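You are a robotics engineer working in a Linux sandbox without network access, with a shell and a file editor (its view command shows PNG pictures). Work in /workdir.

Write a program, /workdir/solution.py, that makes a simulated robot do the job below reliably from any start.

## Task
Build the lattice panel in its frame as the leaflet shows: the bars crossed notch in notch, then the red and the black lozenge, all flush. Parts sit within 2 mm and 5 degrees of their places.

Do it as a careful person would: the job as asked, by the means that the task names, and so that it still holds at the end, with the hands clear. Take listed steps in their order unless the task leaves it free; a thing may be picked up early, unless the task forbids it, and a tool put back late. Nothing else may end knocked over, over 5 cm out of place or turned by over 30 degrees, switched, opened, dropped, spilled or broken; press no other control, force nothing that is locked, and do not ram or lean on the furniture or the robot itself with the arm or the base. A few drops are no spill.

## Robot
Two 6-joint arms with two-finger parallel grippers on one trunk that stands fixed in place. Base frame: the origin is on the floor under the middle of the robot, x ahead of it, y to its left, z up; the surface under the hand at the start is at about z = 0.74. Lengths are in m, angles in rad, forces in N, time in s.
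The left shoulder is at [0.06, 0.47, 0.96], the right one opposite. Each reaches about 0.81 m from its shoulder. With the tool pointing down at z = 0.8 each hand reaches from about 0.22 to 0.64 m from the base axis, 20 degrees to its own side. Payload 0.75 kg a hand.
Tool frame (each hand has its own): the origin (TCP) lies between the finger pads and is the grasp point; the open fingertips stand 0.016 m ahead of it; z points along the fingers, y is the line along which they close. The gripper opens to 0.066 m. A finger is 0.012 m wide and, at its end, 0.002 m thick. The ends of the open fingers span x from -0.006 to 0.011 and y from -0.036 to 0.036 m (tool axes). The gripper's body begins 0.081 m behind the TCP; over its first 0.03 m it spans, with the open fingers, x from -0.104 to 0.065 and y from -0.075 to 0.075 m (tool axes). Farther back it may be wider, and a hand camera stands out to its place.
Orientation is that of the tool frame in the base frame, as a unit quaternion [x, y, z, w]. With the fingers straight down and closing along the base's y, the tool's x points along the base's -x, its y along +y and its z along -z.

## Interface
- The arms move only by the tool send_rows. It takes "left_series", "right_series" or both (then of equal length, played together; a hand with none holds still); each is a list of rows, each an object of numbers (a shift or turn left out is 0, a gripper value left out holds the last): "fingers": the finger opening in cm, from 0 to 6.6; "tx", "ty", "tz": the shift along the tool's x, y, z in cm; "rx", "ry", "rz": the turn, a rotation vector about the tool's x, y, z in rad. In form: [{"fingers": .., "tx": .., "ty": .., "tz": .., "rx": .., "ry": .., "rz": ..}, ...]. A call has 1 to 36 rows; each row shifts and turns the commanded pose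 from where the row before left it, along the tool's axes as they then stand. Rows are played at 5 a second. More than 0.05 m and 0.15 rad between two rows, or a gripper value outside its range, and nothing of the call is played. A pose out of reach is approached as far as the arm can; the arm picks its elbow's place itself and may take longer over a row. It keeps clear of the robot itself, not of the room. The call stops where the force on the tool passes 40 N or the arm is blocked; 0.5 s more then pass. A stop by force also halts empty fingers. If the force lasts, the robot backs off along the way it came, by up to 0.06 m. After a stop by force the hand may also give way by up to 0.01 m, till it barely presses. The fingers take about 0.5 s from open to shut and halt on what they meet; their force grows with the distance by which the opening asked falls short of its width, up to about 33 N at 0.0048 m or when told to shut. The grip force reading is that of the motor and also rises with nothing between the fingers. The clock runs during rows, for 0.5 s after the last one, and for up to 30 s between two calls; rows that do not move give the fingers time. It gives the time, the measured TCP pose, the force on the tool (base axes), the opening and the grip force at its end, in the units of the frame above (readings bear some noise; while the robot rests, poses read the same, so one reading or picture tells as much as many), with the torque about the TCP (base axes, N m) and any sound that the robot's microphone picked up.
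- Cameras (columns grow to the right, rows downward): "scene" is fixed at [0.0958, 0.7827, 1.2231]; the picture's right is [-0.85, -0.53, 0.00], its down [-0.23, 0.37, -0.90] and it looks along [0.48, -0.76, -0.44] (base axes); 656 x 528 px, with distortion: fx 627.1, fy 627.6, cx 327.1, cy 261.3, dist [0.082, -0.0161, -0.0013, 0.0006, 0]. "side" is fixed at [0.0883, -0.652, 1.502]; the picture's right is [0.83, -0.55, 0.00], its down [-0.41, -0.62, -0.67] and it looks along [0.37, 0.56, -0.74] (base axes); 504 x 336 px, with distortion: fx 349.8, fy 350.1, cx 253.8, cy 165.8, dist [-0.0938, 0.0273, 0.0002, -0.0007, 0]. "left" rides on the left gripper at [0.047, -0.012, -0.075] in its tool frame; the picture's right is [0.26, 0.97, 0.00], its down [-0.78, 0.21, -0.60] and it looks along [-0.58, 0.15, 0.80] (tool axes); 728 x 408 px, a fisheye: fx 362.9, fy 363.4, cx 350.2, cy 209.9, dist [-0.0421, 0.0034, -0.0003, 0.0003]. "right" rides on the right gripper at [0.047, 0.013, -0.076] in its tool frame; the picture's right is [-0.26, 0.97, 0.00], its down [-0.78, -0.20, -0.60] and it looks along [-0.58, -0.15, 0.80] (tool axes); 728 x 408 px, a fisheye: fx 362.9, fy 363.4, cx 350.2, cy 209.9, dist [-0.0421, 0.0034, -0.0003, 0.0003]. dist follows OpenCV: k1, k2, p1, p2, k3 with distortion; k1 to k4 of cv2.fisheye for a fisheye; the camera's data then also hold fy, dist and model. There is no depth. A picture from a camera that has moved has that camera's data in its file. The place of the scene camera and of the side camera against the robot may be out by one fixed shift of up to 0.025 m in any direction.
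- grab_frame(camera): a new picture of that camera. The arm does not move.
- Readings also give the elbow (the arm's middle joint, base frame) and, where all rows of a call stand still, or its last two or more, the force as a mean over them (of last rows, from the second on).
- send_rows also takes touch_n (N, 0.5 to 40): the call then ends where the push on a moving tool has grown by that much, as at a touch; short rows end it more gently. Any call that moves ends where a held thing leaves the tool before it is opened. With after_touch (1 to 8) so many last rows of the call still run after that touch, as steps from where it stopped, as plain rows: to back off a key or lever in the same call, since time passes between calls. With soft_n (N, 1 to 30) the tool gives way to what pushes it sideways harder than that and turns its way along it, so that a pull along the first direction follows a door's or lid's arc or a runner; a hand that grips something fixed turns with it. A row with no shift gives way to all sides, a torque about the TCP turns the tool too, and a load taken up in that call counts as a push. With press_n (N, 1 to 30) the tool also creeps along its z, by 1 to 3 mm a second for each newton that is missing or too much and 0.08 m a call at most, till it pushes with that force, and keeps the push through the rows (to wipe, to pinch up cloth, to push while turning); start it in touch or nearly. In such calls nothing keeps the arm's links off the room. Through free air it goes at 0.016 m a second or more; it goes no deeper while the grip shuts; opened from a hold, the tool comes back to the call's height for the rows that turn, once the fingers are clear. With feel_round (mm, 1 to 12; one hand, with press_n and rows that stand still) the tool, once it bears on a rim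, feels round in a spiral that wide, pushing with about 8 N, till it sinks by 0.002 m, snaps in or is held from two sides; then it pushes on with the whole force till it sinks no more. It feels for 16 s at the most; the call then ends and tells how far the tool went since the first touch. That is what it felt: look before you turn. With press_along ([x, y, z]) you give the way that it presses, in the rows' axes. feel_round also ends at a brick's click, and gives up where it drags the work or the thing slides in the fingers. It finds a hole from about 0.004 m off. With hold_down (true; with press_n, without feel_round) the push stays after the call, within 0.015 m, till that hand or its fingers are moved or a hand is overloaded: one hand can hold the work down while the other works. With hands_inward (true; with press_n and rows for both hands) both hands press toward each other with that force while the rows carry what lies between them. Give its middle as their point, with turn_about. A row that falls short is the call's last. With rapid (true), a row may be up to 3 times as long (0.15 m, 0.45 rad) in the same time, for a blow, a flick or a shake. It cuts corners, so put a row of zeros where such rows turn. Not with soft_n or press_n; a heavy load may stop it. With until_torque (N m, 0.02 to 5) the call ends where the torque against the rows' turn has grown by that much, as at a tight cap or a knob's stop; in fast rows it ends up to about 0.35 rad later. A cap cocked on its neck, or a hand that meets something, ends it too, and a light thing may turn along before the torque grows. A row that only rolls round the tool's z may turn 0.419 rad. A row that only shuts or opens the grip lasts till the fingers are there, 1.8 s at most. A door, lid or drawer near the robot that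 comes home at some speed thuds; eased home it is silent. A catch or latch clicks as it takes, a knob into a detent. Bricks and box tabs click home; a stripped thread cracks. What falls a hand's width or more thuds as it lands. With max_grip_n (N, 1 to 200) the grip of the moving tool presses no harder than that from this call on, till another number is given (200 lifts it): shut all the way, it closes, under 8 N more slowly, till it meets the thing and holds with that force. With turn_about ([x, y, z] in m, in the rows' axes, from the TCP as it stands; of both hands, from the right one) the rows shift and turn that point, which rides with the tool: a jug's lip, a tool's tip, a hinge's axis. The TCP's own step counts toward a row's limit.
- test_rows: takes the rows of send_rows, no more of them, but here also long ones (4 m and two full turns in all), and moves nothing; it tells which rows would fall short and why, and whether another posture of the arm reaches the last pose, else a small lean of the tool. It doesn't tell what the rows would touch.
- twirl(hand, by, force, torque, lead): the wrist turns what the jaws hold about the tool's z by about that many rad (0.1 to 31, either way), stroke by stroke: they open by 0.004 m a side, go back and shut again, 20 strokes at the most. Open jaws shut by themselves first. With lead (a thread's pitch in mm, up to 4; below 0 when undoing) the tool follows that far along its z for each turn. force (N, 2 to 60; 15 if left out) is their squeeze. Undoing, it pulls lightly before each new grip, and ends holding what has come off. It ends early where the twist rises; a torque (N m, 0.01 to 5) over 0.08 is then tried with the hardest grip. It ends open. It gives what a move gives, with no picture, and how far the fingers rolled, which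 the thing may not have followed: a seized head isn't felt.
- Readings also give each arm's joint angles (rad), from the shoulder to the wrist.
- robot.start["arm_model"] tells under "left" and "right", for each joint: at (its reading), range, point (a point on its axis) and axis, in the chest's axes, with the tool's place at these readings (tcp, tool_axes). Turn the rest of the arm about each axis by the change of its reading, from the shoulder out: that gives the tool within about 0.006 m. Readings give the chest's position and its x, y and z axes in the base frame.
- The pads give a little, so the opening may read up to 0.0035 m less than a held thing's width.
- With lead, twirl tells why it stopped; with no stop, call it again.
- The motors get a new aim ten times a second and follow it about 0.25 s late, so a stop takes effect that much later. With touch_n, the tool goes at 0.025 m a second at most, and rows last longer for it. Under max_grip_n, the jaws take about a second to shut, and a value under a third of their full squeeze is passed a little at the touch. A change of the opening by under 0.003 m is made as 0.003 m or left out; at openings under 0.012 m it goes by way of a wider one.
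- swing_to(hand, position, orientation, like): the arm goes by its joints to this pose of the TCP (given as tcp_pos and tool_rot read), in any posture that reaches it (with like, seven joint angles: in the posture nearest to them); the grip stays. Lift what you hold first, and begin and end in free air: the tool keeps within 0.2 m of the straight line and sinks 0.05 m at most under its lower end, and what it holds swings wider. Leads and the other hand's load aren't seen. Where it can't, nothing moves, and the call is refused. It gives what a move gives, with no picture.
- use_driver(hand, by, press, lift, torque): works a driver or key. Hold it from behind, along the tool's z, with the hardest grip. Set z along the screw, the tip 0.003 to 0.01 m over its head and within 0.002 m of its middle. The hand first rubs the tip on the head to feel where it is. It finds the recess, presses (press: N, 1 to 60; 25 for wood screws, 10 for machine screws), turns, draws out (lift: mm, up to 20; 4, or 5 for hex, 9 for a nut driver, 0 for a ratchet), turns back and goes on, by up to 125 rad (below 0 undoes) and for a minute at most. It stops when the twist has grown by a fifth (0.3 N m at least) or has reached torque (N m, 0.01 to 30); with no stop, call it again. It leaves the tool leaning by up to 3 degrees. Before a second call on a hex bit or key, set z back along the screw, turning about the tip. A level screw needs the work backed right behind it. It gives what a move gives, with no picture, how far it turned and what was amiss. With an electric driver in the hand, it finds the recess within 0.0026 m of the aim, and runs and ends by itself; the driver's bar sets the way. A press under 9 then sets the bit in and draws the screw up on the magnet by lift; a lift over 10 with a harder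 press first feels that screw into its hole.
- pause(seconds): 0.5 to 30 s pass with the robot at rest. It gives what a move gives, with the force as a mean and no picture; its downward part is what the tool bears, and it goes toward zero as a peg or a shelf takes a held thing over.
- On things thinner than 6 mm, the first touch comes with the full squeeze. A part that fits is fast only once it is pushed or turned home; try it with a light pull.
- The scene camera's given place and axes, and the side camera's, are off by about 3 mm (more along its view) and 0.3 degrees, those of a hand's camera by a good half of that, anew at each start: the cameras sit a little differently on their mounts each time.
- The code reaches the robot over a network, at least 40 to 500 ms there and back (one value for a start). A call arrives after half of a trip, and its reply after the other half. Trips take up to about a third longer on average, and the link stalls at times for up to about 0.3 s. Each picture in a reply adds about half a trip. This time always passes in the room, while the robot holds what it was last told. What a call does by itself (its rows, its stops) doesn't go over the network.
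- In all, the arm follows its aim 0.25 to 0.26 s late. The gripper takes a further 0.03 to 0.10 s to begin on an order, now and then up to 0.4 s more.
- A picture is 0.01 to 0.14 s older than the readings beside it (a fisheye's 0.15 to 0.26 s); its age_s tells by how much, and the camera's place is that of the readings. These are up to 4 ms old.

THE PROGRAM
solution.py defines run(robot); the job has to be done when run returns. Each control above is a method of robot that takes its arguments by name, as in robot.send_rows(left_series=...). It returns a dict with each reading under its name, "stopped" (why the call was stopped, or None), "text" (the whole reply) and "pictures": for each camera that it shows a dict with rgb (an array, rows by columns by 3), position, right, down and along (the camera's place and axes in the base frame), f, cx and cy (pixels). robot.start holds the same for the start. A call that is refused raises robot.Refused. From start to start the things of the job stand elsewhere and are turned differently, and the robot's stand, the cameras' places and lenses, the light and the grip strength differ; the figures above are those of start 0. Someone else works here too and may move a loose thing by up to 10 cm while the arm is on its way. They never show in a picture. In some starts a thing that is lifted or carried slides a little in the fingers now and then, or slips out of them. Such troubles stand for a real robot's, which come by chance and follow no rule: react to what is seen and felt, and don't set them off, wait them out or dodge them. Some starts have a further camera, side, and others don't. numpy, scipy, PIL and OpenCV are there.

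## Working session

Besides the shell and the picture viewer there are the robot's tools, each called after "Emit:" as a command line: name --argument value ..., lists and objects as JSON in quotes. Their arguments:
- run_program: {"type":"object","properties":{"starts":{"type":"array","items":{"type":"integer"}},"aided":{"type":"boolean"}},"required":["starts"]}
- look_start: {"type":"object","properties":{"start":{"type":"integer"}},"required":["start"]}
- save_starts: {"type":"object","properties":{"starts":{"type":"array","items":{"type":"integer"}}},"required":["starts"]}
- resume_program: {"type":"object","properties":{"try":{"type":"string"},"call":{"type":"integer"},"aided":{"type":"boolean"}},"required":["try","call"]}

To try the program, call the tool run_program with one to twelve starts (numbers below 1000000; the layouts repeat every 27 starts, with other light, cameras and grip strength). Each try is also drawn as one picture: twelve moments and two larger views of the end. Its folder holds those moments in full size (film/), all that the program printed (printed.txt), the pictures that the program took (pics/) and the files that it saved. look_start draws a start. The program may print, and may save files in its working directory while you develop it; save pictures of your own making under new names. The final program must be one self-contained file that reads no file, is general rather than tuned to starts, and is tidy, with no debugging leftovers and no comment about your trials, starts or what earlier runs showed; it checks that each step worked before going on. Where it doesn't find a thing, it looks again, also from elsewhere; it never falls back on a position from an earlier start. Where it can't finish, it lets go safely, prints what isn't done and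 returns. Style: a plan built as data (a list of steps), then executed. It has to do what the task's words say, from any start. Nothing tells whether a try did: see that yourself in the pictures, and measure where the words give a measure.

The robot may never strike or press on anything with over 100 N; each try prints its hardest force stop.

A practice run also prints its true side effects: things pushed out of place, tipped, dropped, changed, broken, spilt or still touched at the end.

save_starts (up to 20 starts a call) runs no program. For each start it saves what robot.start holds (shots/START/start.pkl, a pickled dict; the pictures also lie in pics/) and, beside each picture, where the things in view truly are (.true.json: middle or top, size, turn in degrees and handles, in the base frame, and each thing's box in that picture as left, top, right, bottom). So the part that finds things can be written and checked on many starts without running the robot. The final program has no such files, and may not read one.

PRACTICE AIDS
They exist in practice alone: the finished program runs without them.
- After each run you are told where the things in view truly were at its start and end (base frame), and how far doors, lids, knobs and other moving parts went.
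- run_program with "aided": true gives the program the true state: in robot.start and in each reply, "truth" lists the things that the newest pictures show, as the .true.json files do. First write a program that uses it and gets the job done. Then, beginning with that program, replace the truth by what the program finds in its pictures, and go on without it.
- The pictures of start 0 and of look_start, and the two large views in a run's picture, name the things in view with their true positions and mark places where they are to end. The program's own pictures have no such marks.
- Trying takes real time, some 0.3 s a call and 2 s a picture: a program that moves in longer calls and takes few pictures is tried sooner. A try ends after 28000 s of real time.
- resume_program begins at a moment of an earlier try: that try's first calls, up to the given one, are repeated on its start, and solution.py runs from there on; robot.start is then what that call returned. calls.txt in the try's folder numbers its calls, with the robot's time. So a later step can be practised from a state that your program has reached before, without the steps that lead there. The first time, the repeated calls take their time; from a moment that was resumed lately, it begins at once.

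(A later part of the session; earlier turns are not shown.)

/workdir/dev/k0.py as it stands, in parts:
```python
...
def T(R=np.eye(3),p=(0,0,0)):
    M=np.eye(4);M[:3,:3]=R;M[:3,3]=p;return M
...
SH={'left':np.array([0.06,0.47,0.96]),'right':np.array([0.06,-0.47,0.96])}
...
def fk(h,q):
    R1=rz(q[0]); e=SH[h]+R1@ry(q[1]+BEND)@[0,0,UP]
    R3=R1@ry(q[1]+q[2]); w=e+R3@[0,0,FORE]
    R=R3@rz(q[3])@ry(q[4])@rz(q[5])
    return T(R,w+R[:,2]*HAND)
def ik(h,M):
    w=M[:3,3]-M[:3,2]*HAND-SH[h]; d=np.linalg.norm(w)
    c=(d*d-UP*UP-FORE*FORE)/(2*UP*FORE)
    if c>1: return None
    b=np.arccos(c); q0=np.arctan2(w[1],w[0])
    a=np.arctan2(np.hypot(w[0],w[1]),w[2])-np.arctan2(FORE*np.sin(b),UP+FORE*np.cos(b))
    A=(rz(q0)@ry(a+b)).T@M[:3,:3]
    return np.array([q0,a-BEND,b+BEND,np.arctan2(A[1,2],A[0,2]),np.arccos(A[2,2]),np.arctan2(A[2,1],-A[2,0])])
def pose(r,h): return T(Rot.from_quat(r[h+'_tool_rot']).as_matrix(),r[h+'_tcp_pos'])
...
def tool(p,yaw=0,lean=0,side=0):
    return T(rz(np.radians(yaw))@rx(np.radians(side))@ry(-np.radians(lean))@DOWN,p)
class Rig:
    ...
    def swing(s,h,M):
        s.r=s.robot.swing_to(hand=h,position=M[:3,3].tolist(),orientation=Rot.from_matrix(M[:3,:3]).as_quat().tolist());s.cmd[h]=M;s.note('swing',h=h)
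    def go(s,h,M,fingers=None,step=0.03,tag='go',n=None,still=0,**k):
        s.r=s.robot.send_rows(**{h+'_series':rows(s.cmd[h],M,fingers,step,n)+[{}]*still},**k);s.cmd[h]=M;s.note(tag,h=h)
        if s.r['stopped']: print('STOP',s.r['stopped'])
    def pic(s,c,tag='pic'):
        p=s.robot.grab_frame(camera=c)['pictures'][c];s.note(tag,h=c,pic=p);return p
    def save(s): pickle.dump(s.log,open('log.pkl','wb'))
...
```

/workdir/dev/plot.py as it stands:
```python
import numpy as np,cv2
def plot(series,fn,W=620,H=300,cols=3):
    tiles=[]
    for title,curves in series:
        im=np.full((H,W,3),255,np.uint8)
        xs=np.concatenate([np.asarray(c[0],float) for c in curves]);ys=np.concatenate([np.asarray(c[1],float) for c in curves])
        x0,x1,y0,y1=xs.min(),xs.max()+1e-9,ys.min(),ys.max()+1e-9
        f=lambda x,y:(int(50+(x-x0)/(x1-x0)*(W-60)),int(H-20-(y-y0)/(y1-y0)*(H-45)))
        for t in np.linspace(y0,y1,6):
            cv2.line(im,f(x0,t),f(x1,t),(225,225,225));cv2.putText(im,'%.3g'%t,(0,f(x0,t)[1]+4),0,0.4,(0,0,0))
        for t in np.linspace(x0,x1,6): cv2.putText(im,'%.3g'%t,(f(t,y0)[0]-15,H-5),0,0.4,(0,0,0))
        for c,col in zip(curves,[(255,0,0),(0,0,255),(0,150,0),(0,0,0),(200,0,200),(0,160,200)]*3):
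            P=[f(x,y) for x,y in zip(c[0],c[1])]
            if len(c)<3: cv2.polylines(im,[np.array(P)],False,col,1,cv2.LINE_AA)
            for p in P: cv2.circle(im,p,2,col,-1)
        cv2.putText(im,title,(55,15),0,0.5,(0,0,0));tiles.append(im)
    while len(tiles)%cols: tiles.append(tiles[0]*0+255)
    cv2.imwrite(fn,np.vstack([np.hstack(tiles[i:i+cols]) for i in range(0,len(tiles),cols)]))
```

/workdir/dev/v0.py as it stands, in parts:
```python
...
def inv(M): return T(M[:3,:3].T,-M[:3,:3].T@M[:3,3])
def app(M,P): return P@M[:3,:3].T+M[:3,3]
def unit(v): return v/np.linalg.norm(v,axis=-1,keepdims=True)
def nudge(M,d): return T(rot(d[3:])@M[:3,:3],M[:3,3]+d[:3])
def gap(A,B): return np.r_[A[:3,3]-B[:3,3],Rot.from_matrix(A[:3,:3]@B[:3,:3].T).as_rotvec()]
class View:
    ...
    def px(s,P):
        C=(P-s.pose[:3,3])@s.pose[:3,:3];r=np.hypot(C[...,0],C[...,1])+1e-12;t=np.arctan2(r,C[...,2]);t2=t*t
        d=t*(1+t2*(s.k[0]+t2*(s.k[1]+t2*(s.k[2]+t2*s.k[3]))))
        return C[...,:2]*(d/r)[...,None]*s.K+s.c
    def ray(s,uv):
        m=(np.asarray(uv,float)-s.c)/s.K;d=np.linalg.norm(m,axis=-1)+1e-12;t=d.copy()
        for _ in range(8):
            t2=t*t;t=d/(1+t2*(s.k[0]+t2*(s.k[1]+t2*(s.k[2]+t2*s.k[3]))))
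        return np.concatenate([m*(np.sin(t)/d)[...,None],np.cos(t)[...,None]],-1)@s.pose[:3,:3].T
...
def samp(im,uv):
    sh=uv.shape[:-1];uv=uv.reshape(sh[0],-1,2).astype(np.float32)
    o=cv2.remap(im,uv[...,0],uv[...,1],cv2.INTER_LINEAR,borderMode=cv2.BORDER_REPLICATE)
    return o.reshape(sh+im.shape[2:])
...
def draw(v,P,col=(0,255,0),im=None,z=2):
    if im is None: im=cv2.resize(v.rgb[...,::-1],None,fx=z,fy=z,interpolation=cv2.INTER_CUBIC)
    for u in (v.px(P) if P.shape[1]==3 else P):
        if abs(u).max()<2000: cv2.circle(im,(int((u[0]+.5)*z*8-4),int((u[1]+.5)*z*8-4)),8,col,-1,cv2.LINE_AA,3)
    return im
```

Emit:
run_program --starts '[0]' --aided true

```text
start 0: the program ran to its end; ended at 123 s after 102 calls; force stops 0; side effects: none; picture: runs/006_start0/film.png
truly, at the start (base frame, m): lattice frame middle [0.483, 0.0, 0.752], turned -88.0 degrees; notched lattice bar middle [0.458, 0.359, 0.756], turned -4.0 degrees; notched lattice bar middle [0.456, 0.325, 0.756], turned -4.0 degrees; notched lattice bar middle [0.454, 0.291, 0.756], turned -4.0 degrees; notched lattice bar middle [0.451, 0.257, 0.756], turned -4.0 degrees; notched lattice bar middle [0.565, 0.425, 0.75], turned 179.0 degrees; notched lattice bar middle [0.447, 0.189, 0.756], turned -4.0 degrees; red lacquered slat middle [0.361, -0.271, 0.749], turned -69.0 degrees; red lacquered slat middle [0.673, -0.252, 0.749], turned -112.0 degrees; red lacquered slat middle [0.562, -0.283, 0.755], turned 0.0 degrees; red lacquered slat middle [0.562, -0.385, 0.755], turned 0.0 degrees; black lacquered slat middle [0.368, -0.424, 0.749], turned -74.0 degrees; black lacquered slat middle [0.458, -0.283, 0.755], turned 0.0 degrees; black lacquered slat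 middle [0.376, -0.194, 0.749], turned 34.0 degrees; black lacquered slat middle [0.443, -0.435, 0.749], turned 145.0 degrees; black lacquered slat middle [0.624, -0.163, 0.749], turned 180.0 degrees
truly, at the end (base frame, m): lattice frame middle [0.46, 0.003, 0.752], turned -88.0 degrees; notched lattice bar middle [0.458, 0.359, 0.756], turned -4.0 degrees; notched lattice bar middle [0.456, 0.325, 0.756], turned -4.0 degrees; notched lattice bar middle [0.454, 0.291, 0.756], turned -4.0 degrees; notched lattice bar middle [0.451, 0.257, 0.756], turned -4.0 degrees; notched lattice bar middle [0.565, 0.425, 0.75], turned 179.0 degrees; notched lattice bar middle [0.447, 0.189, 0.756], turned -4.0 degrees; red lacquered slat middle [0.361, -0.271, 0.749], turned -69.0 degrees; red lacquered slat middle [0.673, -0.252, 0.749], turned -112.0 degrees; red lacquered slat middle [0.562, -0.283, 0.755], turned 0.0 degrees; red lacquered slat middle [0.562, -0.385, 0.755], turned 0.0 degrees; black lacquered slat middle [0.368, -0.424, 0.749], turned -74.0 degrees; black lacquered slat middle [0.458, -0.283, 0.755], turned 0.0 degrees; black lacquered slat middle [0.376, -0.194, 0.749], turned 34.0 degrees; black lacquered slat middle [0.443, -0.435, 0.749], turned 145.0 degrees; black lacquered slat middle [0.624, -0.163, 0.749], turned 180.0 degrees
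[0.3939, 0.0199, 0.7642] [3.61, -4.49, -0.9] None
[0.391, 0.0224, 0.7616] [5.55, -6.57, -0.98] None
[0.388, 0.0229, 0.7617] [5.69, -6.28, -1.12] None
[0.3841, 0.0232, 0.7617] [6.48, -7.17, -2.4] None
[0.3824, 0.0247, 0.7621] [7.05, -6.93, -1.9] None
[0.3794, 0.0262, 0.7628] [7.61, -6.15, -1.65] None
[0.3758, 0.0271, 0.7634] [7.88, -6.1, -1.04] None
[0.3733, 0.0274, 0.7641] [7.92, -5.85, -0.62] None
[0.3684, 0.0276, 0.7644] [7.31, -4.85, -1.0] None
[0.3644, 0.028, 0.7646] [7.15, -4.16, -0.33] None
```

```bash
cd /workdir; python3 -c "
exec(open('dev/k0.py').read())
import cv2
L=pickle.load(open('runs/006_start0/log.pkl','rb'))
G=lambda a:np.clip(255*(a[...,::-1]/255.)**0.6,0,255).astype(np.uint8)
F=[l for l in L if l['tag']=='fing'];print([l['r'][l['h']+'_grip_width'] for l in F])
O=[l for l in L if l['tag']=='other'];S=[l for l in L if l['tag']=='slat']
ims=[G(l['pic']['rgb']) for l in [F[3],F[6],O[0],O[1],S[1],S[3],S[4],S[7]]]
cv2.imwrite('v/b.png',np.vstack([np.hstack(ims[i*2:i*2+2]) for i in range(4)]))
"
```

```text
[0.066, 0.0501, 0.0351, 0.024, 0.0159, 0.0081, 0.0, 0.066, 0.0501, 0.0351, 0.024, 0.0159, 0.0081, 0.0]
```

View /workdir/v/b.png

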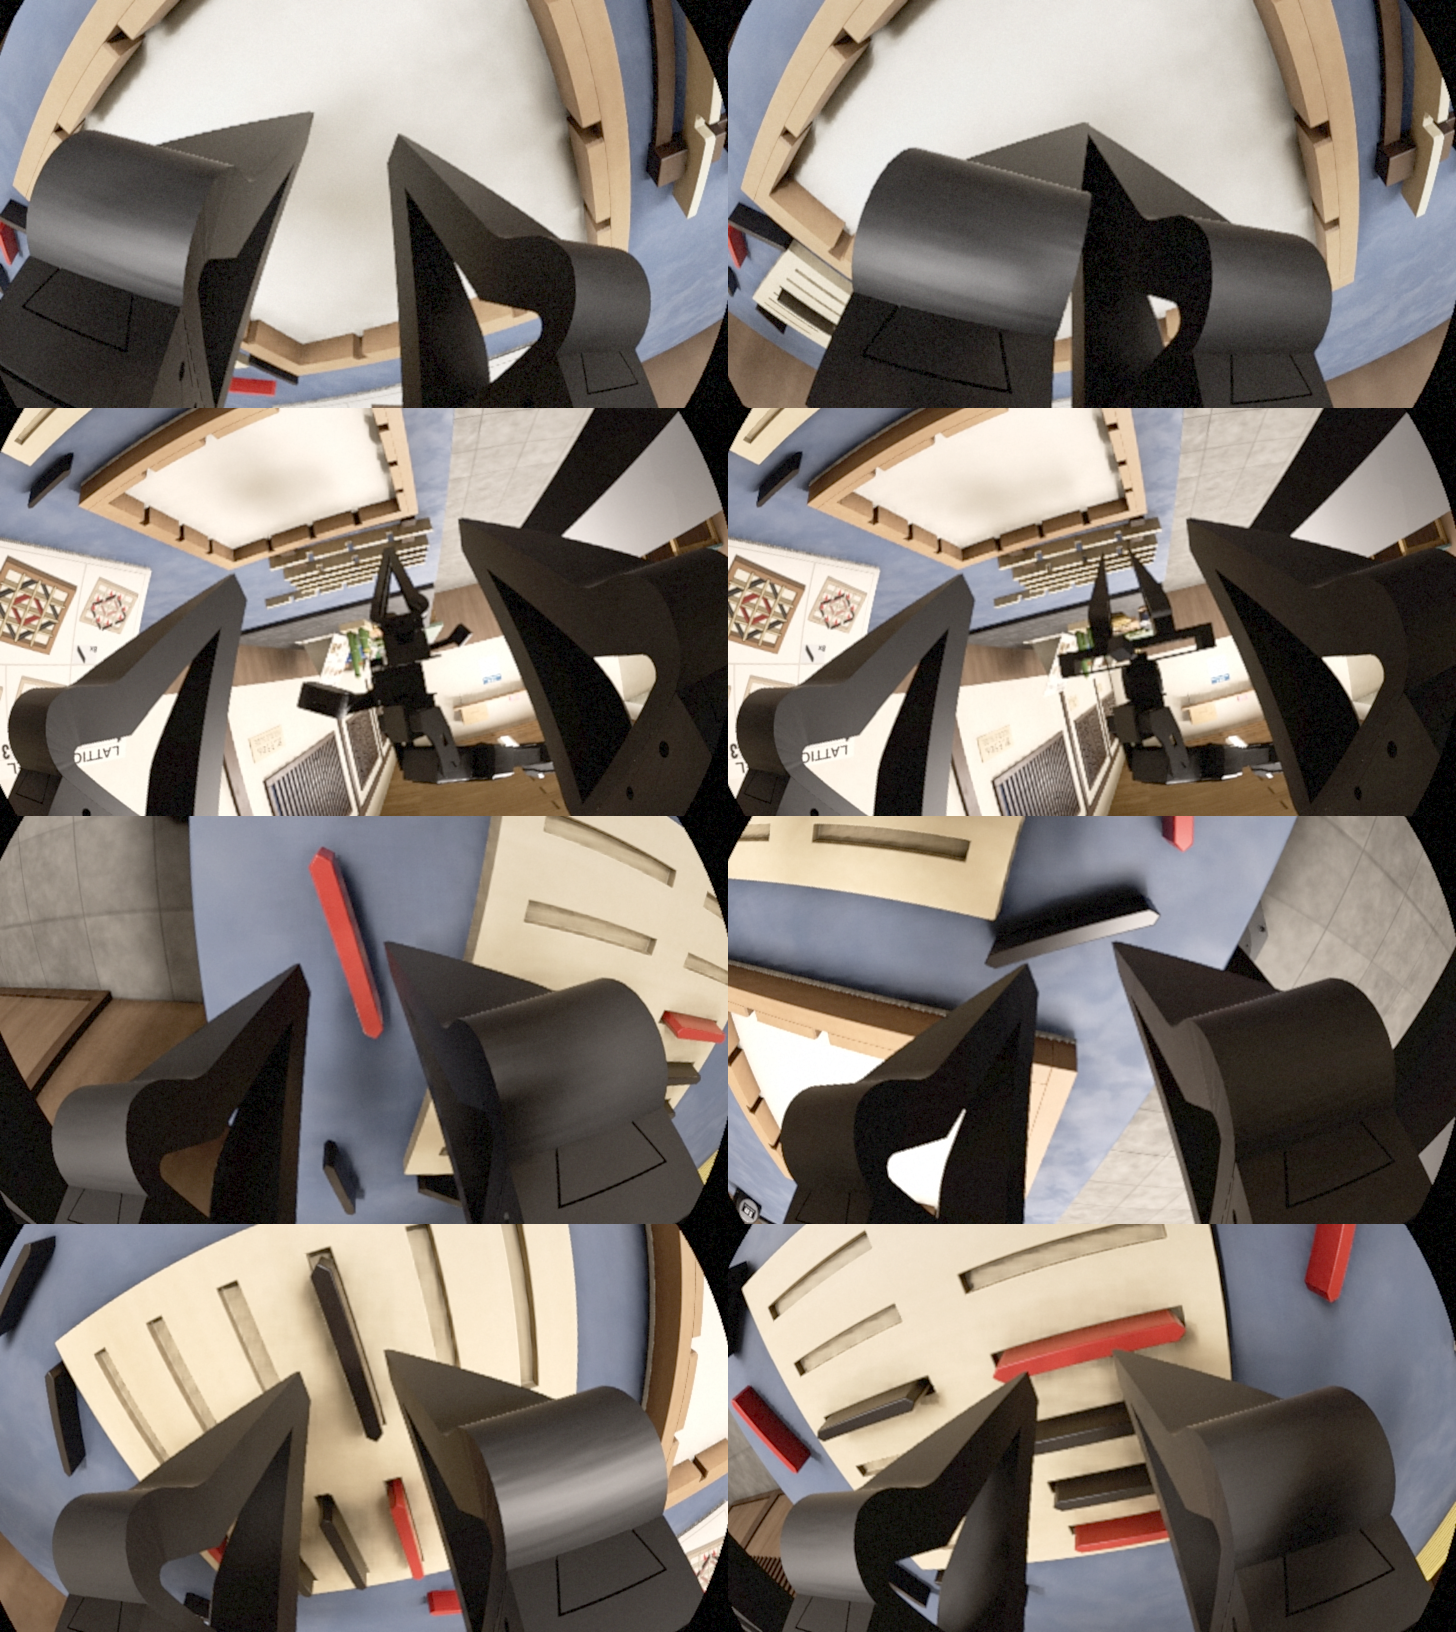

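```bash
cd /workdir
python3 -c "
exec(open('dev/k0.py').read())
import cv2
L=pickle.load(open('runs/006_start0/log.pkl','rb'))
G=lambda a:np.clip(255*(a[...,::-1]/255.)**0.6,0,255).astype(np.uint8)
F=[l for l in L if l['tag']=='fing']
ims=[]
for i in (0,3):
    im=cv2.resize(G(F[i]['pic']['rgb'])[80:],None,fx=2,fy=2,interpolation=cv2.INTER_CUBIC)
    for x in range(0,728,50): cv2.line(im,(2*x,0),(2*x,700),(0,200,0),1);cv2.putText(im,str(x),(2*x+2,12),0,.45,(0,0,255))
    for y in range(100,408,50): cv2.line(im,(0,2*(y-80)),(1456,2*(y-80)),(0,200,0),1);cv2.putText(im,str(y),(2,2*(y-80)-2),0,.45,(0,0,255))
    ims.append(im)
cv2.imwrite('v/b.png',np.vstack(ims))
"
```

```text
(no output)
```

View /workdir/v/b.png

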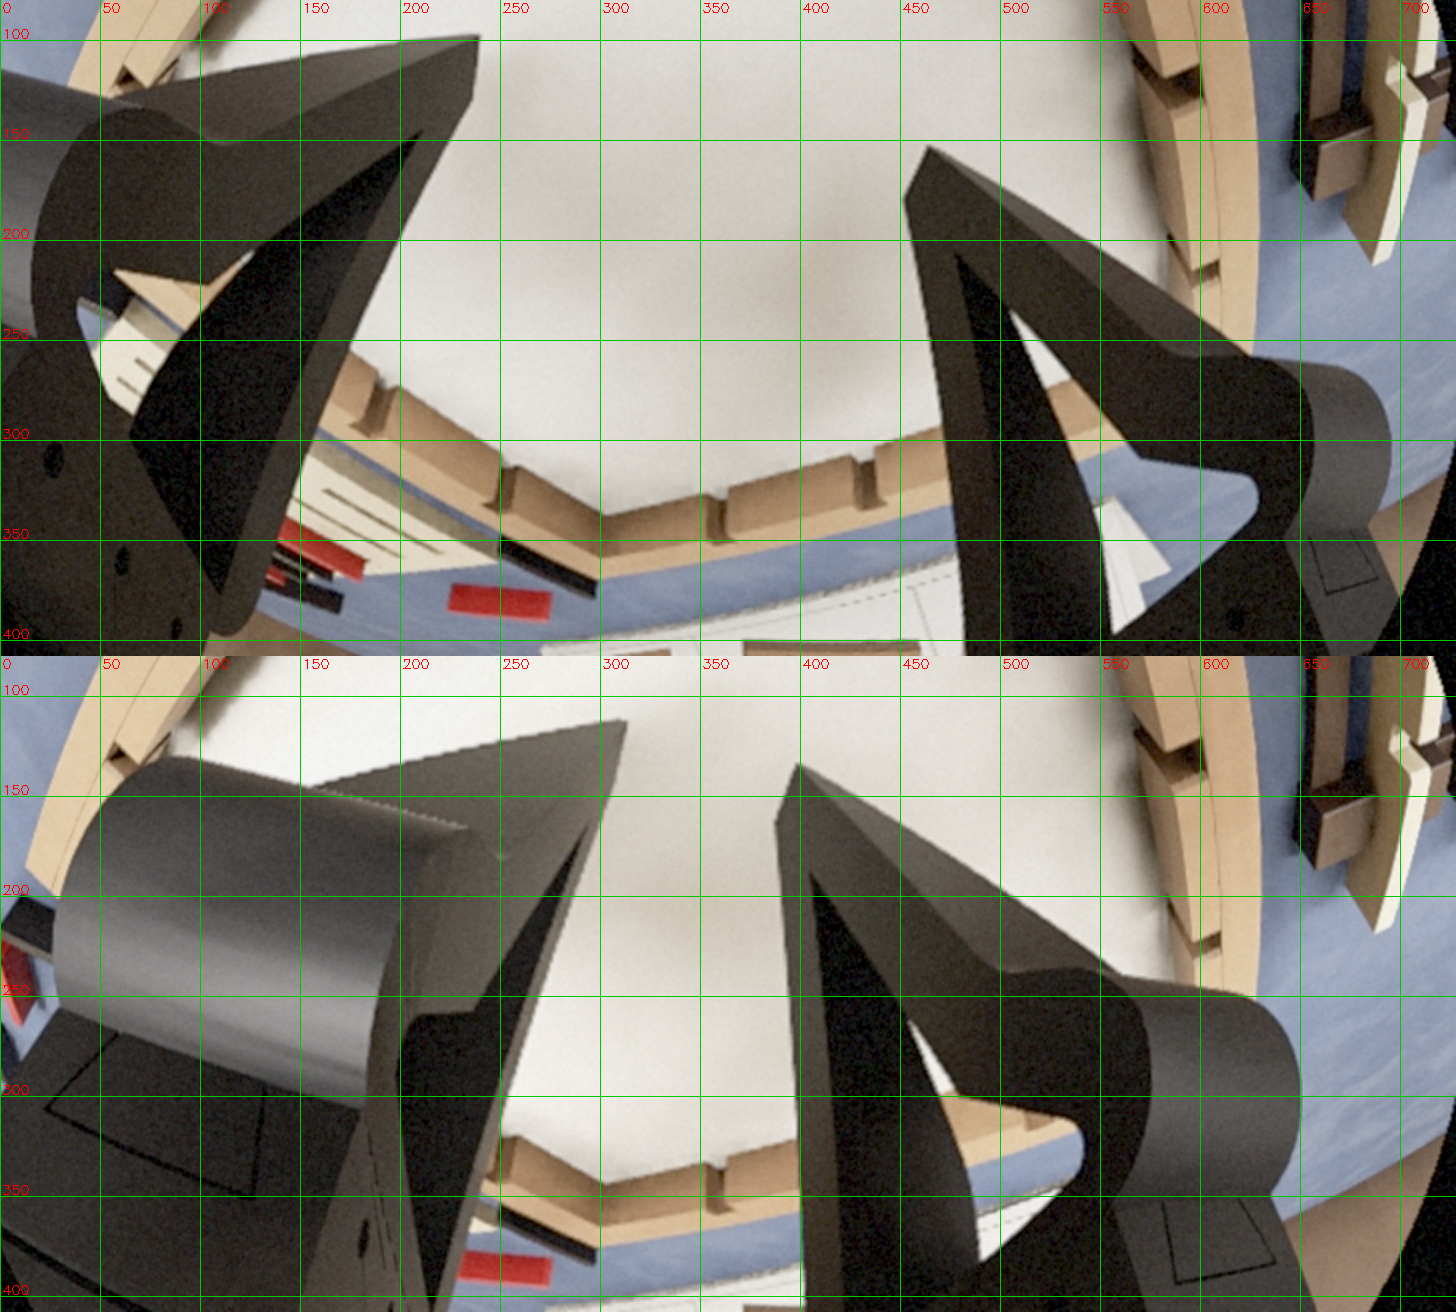

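```bash
cd /workdir; cat > dev/a3.py <<'E'
exec(open('dev/k0.py').read());exec(open('dev/v0.py').read())
from scipy.optimize import least_squares
np.set_printoptions(precision=2,suppress=True,linewidth=160)
L=pickle.load(open('runs/006_start0/log.pkl','rb'))
F=[l for l in L if l['tag']=='fing']
# nominal mounts: mean over starts
X0={}
for h in SH:
    Xs=[]
    for s in range(27):
        d=pickle.load(open(f'shots/{s}/start.pkl','rb'));Xs.append(inv(pose(d,h))@View(d['pictures'][h]).read)
    X0[h]=T(Rot.from_matrix([x[:3,:3] for x in Xs]).mean().as_matrix(),np.mean([x[:3,3] for x in Xs],0))
    print(h,X0[h][:3,3]*1e3,Rot.from_matrix(X0[h][:3,:3]).as_rotvec().round(5).tolist(),np.std([gap(x,X0[h]) for x in Xs],0)*1e3,gap(Xs[0],X0[h])*1e3)
pickle.dump(X0,open('v/X0.pkl','wb'))
V=[View(l['pic']) for l in F];W=[l['r'][l['h']+'_grip_width'] for l in F];H=[l['h'] for l in F]
def tri(pairs,sg):
    A=[];b=[]
    for i,uv in pairs:
        v=V[i];v.pose=nudge(X0['left'],np.array([-.0016,.0012,-.0023,0,0,0]));r=v.ray(np.array(uv,float));o=v.pose[:3,3]-[0,sg*W[i]/2,0]
        M=np.eye(3)-np.outer(r,r);A.append(M);b.append(M@o)
    return np.linalg.lstsq(np.vstack(A),np.concatenate(b),rcond=None)[0]*1e3
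for n,a,b,sg in (('A',(239.5,97.5),(313,112),-1),('B',(236,129),(309,139),-1),('A',(464,153),(398.5,134),1),('B',(452,180),(388,163),1),('k1',(670,263),(620,248),1),('k2',(695,305),(650,297),1),('k3',(683,343),(635,349),1),('k4',(641,349),(556,348),1),('k5',(629,330),(542,327),1),('h',(570,308),(478,298),1),('h0',(477,205),(405,185),1),('r',(585,257),(498,238),1),('sq',(662,377),(588,394),1),('h0',(211,145),(296,160),-1),('h1',(112,378),(216,400),-1)):
    print(n,tri([(0,a),(3,b)],sg))
def pts(x,w,sg):
    A,B,C,D=x[0:3],x[3:6],np.r_[x[6:8],-.04],np.r_[x[8:10],-.02];A2=A+[0,x[10],0]
    t=lambda a,b,n:np.linspace(a,b,n)[:,None]
    P=np.vstack([A+(B-A)*t(.15,.8,6),B+(C-B)*t(.05,.55,14),A2+(D-A2)*t(.08,.6,14)])
    Tn=np.vstack([[unit(B-A)]*6,[unit(C-B)]*14,[unit(D-A2)]*14])
    m=np.array([1,sg,1]);return (P+[0,w/2,0])*m,Tn*m
x=np.r_[np.array([4,0,16,-5,0,16,-16,0,19,12,0.5])*1e-3,np.zeros(12)];x[11:14]=[-.0016,.0012,-.0023];x[17:20]=[.001,.001,0];x0=x.copy()
for rad in (25,14,8,4,3,2):
    obs=[]
    for i,v in enumerate(V):
        if W[i]<.012: continue
        k=11 if H[i]=='left' else 17;v.pose=nudge(X0[H[i]],x[k:k+6])
        for sg in(1,-1):
            P,Tn=pts(x,W[i],sg);uv=v.px(P);t=unit(v.px(P+Tn*1e-4)-uv);n=np.c_[-t[:,1],t[:,0]]
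            c=v.px(np.array([[0,sg*(W[i]/2+.002),-.01]]));n*=np.sign(((uv-c)*n).sum(1))[:,None]
            s=np.arange(-rad-2,rad+2.1,.5);I=samp(v.img,uv[:,None]+n[:,None]*s[None,:,None]).mean(2)
            G=np.roll(I,-2,1)-np.roll(I,2,1);j=G[:,4:-4].argmax(1)+4;ii=np.arange(len(j));a,b,c=G[ii,j-1],G[ii,j],G[ii,j+1]
            d=s[j]+.5*np.clip(.5*(a-c)/(a-2*b+c-1e-6),-1,1);obs.append((i,sg,uv+n*d[:,None],n,b>30))
    def res(x):
        o=[]
        for i,sg,q,n,ok in obs:
            k=11 if H[i]=='left' else 17;V[i].pose=nudge(X0[H[i]],x[k:k+6]);o.append(((V[i].px(pts(x,W[i],sg)[0])-q)*n).sum(1)*ok/.5)
        return np.r_[np.concatenate(o),(x-x0)[:11]/.003,(x-x0)[11:]/np.array([.0006]*3+[.002]*3+[.0006]*3+[.002]*3),(x[2]-.016)/.0003]
    x=least_squares(res,x,loss='soft_l1',x_scale=1e-3).x;r=res(x)[:-24]*.5;print(rad,x*1e3,r.std())
print(r.reshape(-1,34).mean(0));print(r.reshape(-1,34).mean(1))
ims=[]
for i in (0,3,7,11):
    im=None
    for sg in(1,-1): im=draw(V[i],pts(x,W[i],sg)[0],im=im,z=1)
    ims.append(im)
cv2.imwrite('v/b.png',np.vstack([np.hstack(ims[:2]),np.hstack(ims[2:])]))
E
python3 dev/a3.py
```

```text
left [ 47.22 -12.61 -76.16] [-0.54345, -0.41755, 1.2638] [0.41 0.38 0.19 0.97 1.11 1.  ] [-0.16 -0.11  0.34  1.15 -0.38 -1.79]
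right [ 47.42  12.2  -75.57] [-0.44764, -0.58233, 1.75921] [1.05 0.86 0.18 1.3  1.29 0.9 ] [-0.49 -0.82 -0.06 -0.36  0.06 -1.29]
A [ 8.44 -0.01 14.39]
B [ 0.39  0.68 12.28]
A [ 8.18  0.61 14.27]
B [-1.31  0.46 13.65]
k1 [ 25.54  27.55 -45.26]
k2 [ 25.79  26.19 -56.9 ]
k3 [ 18.72  28.04 -60.7 ]
k4 [ 19.45   8.02 -60.83]
k5 [ 18.86   7.84 -56.87]
h [ 11.02   5.67 -45.62]
h0 [ 2.54  1.99 -3.73]
r [ 18.33   7.15 -39.54]
sq [ 18.5   12.47 -66.65]
h0 [ 3.06 -1.24 -4.62]
h1 [-18.2   -7.12 -56.04]
25 [  8.73  -0.12  15.75  -1.92   0.23  15.32 -20.64   4.96  16.76  20.59   0.99  -1.85   0.78  -1.45  -0.29   2.94  -2.1    1.23   1.19   0.82  -0.09  -1.93
  -0.05] 0.3451774157551086
14 [  8.17   0.1   15.69  -1.35  -0.07  15.41 -21.69   5.69  15.53  16.11   2.42  -1.55   0.61  -1.19  -2.01  -0.99  -2.9    0.96   1.18   0.37  -0.39   1.41
   0.16] 0.9837767517585716
8 [  8.23   0.08  15.68  -1.45  -0.04  15.38 -21.6    5.66  15.48  17.21   1.88  -1.58   0.63  -1.2   -1.72  -0.7   -2.84   0.98   1.21   0.38  -0.3    1.02
   0.36] 0.7378087009737255
4 [  8.25   0.07  15.66  -1.45  -0.05  15.38 -21.38   5.57  15.48  17.3    1.81  -1.59   0.69  -1.21  -1.2   -0.47  -2.66   1.     1.24   0.41  -0.08   0.77
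   0.51] 0.3687865569856069
3 [  8.24   0.08  15.67  -1.42  -0.06  15.32 -21.45   5.59  15.49  17.29   1.81  -1.59   0.69  -1.21  -1.28  -0.5   -2.7    1.     1.27   0.39   0.2    0.8
   0.59] 0.23046485907926248
2 [  8.24   0.08  15.67  -1.42  -0.06  15.32 -21.43   5.58  15.48  17.3    1.78  -1.59   0.7   -1.22  -1.19  -0.47  -2.69   1.     1.26   0.4    0.13   0.77
   0.6 ] 0.22917348512742433
[ 0.01  0.03  0.01 -0.04 -0.02  0.02  0.01 -0.03 -0.02 -0.02  0.14  0.01  0.02 -0.05  0.03 -0.03  0.03 -0.01 -0.02  0.01  0.06  0.01 -0.04 -0.06  0.09 -0.04
 -0.05 -0.04 -0.04  0.05 -0.03  0.07  0.05 -0.05]
[ 0.02  0.11 -0.01 -0.13 -0.03 -0.13 -0.04 -0.07  0.08  0.06  0.   -0.05 -0.02 -0.03 -0.03 -0.04  0.06  0.1  -0.    0.16]
```

```bash
cd /workdir
cat > dev/a4.py <<'E'
exec(open('dev/k0.py').read());exec(open('dev/v0.py').read())
X0=pickle.load(open('v/X0.pkl','rb'));d=pickle.load(open('shots/0/start.pkl','rb'))
k=[(16+10*np.cos(a),y,-52+10*np.sin(a)) for a in np.linspace(0,6.28,10) for y in (7.5,28)]
HULLS=[np.array([(8.3,0,15.7),(8.3,1.8,15.7),(-1.5,0,15.4),(-1.5,1.8,15.4),(-28,7.4,-58),(-28,28,-58),(19.5,26,-39.5),(18.3,6,-39.5),(18,28,-60),(19,8,-60)])/1e3,np.array(k+[(x,y,z) for x in(-25,19) for y in (8,28) for z in (-60,-85)])/1e3]
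def mask(v,M,w):
    m=np.zeros((408,728),np.uint8);cv2.circle(m,(350,210),378,1,-1)
    for sg in (1,-1):
        for Hh in HULLS:
            P=(Hh+[0,w/2,0])*[1,sg,1];P=np.vstack([(P[:,None]*t+P[None]*(1-t)).reshape(-1,3) for t in (0,.25,.5)])
            cv2.fillConvexPoly(m,cv2.convexHull(v.px(app(M,P)).astype(np.int32)),0)
    return m
S=[(.27,.12,1.06,0,-5),(.40,.10,1.06,0,0),(.50,.14,1.05,0,10),(.56,.40,1.04,0,15),(.43,.42,1.06,0,0),(.28,.40,1.06,0,-5),(.45,.30,1.0,-90,0),(.47,.04,.90,-45,25),(.40,.06,.93,45,0)]
gx,gy=np.meshgrid(np.arange(.9,.15,-.004),np.arange(.8,-.8,-.004),indexing='ij');G=np.dstack([gx,gy,gx*0+.745]);n=np.zeros(gx.shape)
for h,sg in(('left',1),('right',-1)):
    v=View(d['pictures'][h])
    for x,y,z,yaw,lean in S:
        M=tool([x,y*sg,z],yaw*sg,lean);q=ik(h,M);print(h,None if q is None else q.round(2));v.pose=M@X0[h];m=mask(v,M,.066)
        uv=v.px(G);ok=(samp(m,uv)>0)&(uv[...,0]>0)&(uv[...,0]<727)&(uv[...,1]>0)&(uv[...,1]<407)
        e=G-v.pose[:3,3];ok&=(np.linalg.norm(e,axis=2)<.56)&(-e[...,2]>.62*np.linalg.norm(e,axis=2));n+=ok
im=cv2.resize(cv2.applyColorMap((np.clip(n,0,6)*42).astype(np.uint8),cv2.COLORMAP_JET),None,fx=2,fy=2,interpolation=0)
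cv2.rectangle(im,(100,50),(700,320),(255,255,255))
v=View(d['pictures']['left']);v.pose=nudge(X0['left'],np.array([-.0016,.0007,-.0012,0,0,0]));o=v.rgb[...,::-1].copy();o[mask(v,np.eye(4),.066)==0,1]+=60
cv2.imwrite('v/a.png',np.vstack([im[:,36:764],o]))
E
python3 dev/a4.py | head -9
```

```text
left [-0.99  0.2   1.32 -0.07  1.67 -1.  ]
left [-0.83  0.58  0.72  0.    1.84 -0.83]
left [-0.68  0.7   0.55  0.11  1.75 -0.66]
left [-0.15  0.33  1.21  0.04  1.34 -0.16]
left [-0.13  0.05  1.51  0.    1.58 -0.13]
left [-0.29 -0.37  1.95 -0.02  1.65 -0.29]
left [-0.41  0.24  1.46  0.    1.44  1.16]
left [-0.81  0.62  1.25  0.02  0.84 -0.04]
left [-0.88  0.67  0.99  0.    1.48 -1.66]
```

View /workdir/v/a.png

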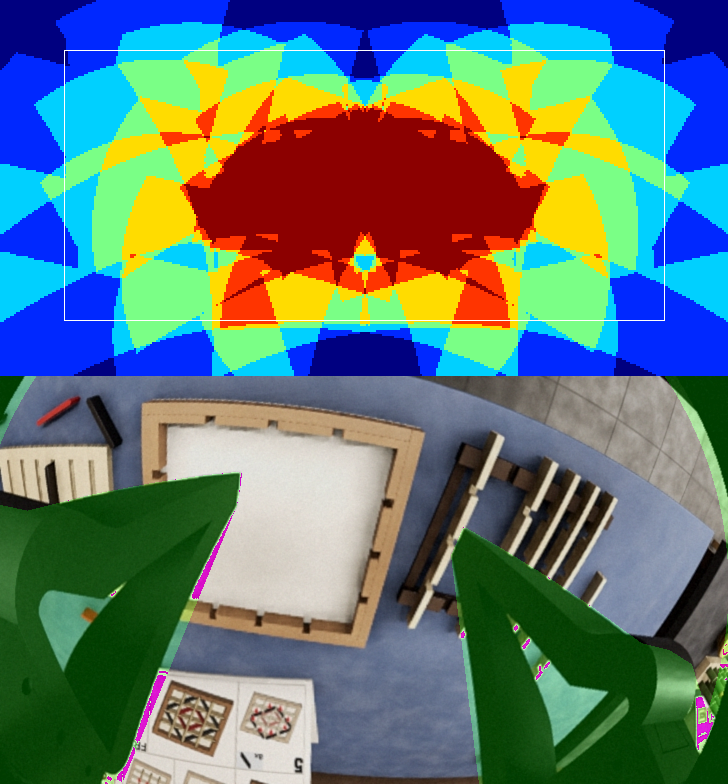

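```bash
cd /workdir; df -h . | tail -1; cat > dev/e4.py <<'E'
S=[(.27,.12,1.06,0,-5),(.40,.10,1.06,0,0),(.50,.14,1.05,0,10),(.56,.40,1.04,0,15),(.43,.42,1.06,0,0),(.28,.40,1.06,0,-5),(.45,.30,1.0,-90,0),(.47,.04,.90,-45,25),(.40,.06,.93,45,0)]
def run(robot):
    g=Rig(robot);t=time.time()
    for h,sg in (('right',-1),('left',1)):
        g.swing(h,tool([0.25,0.42*sg,1.06],0,0))
    for h,sg in (('left',1),('right',-1)):
        for x,y,z,yaw,lean in S:
            g.go(h,tool([x,y*sg,z],yaw*sg,lean),still=1,step=.045);g.pic(h)
        g.go(h,tool([0.25,0.42*sg,1.06],0,0),step=.045)
    print('real',round(time.time()-t))
    g.save()
E
cat dev/k0.py dev/e4.py > solution.py
```

```text
/dev/vda        252G  1.6G   80G   2% /
```

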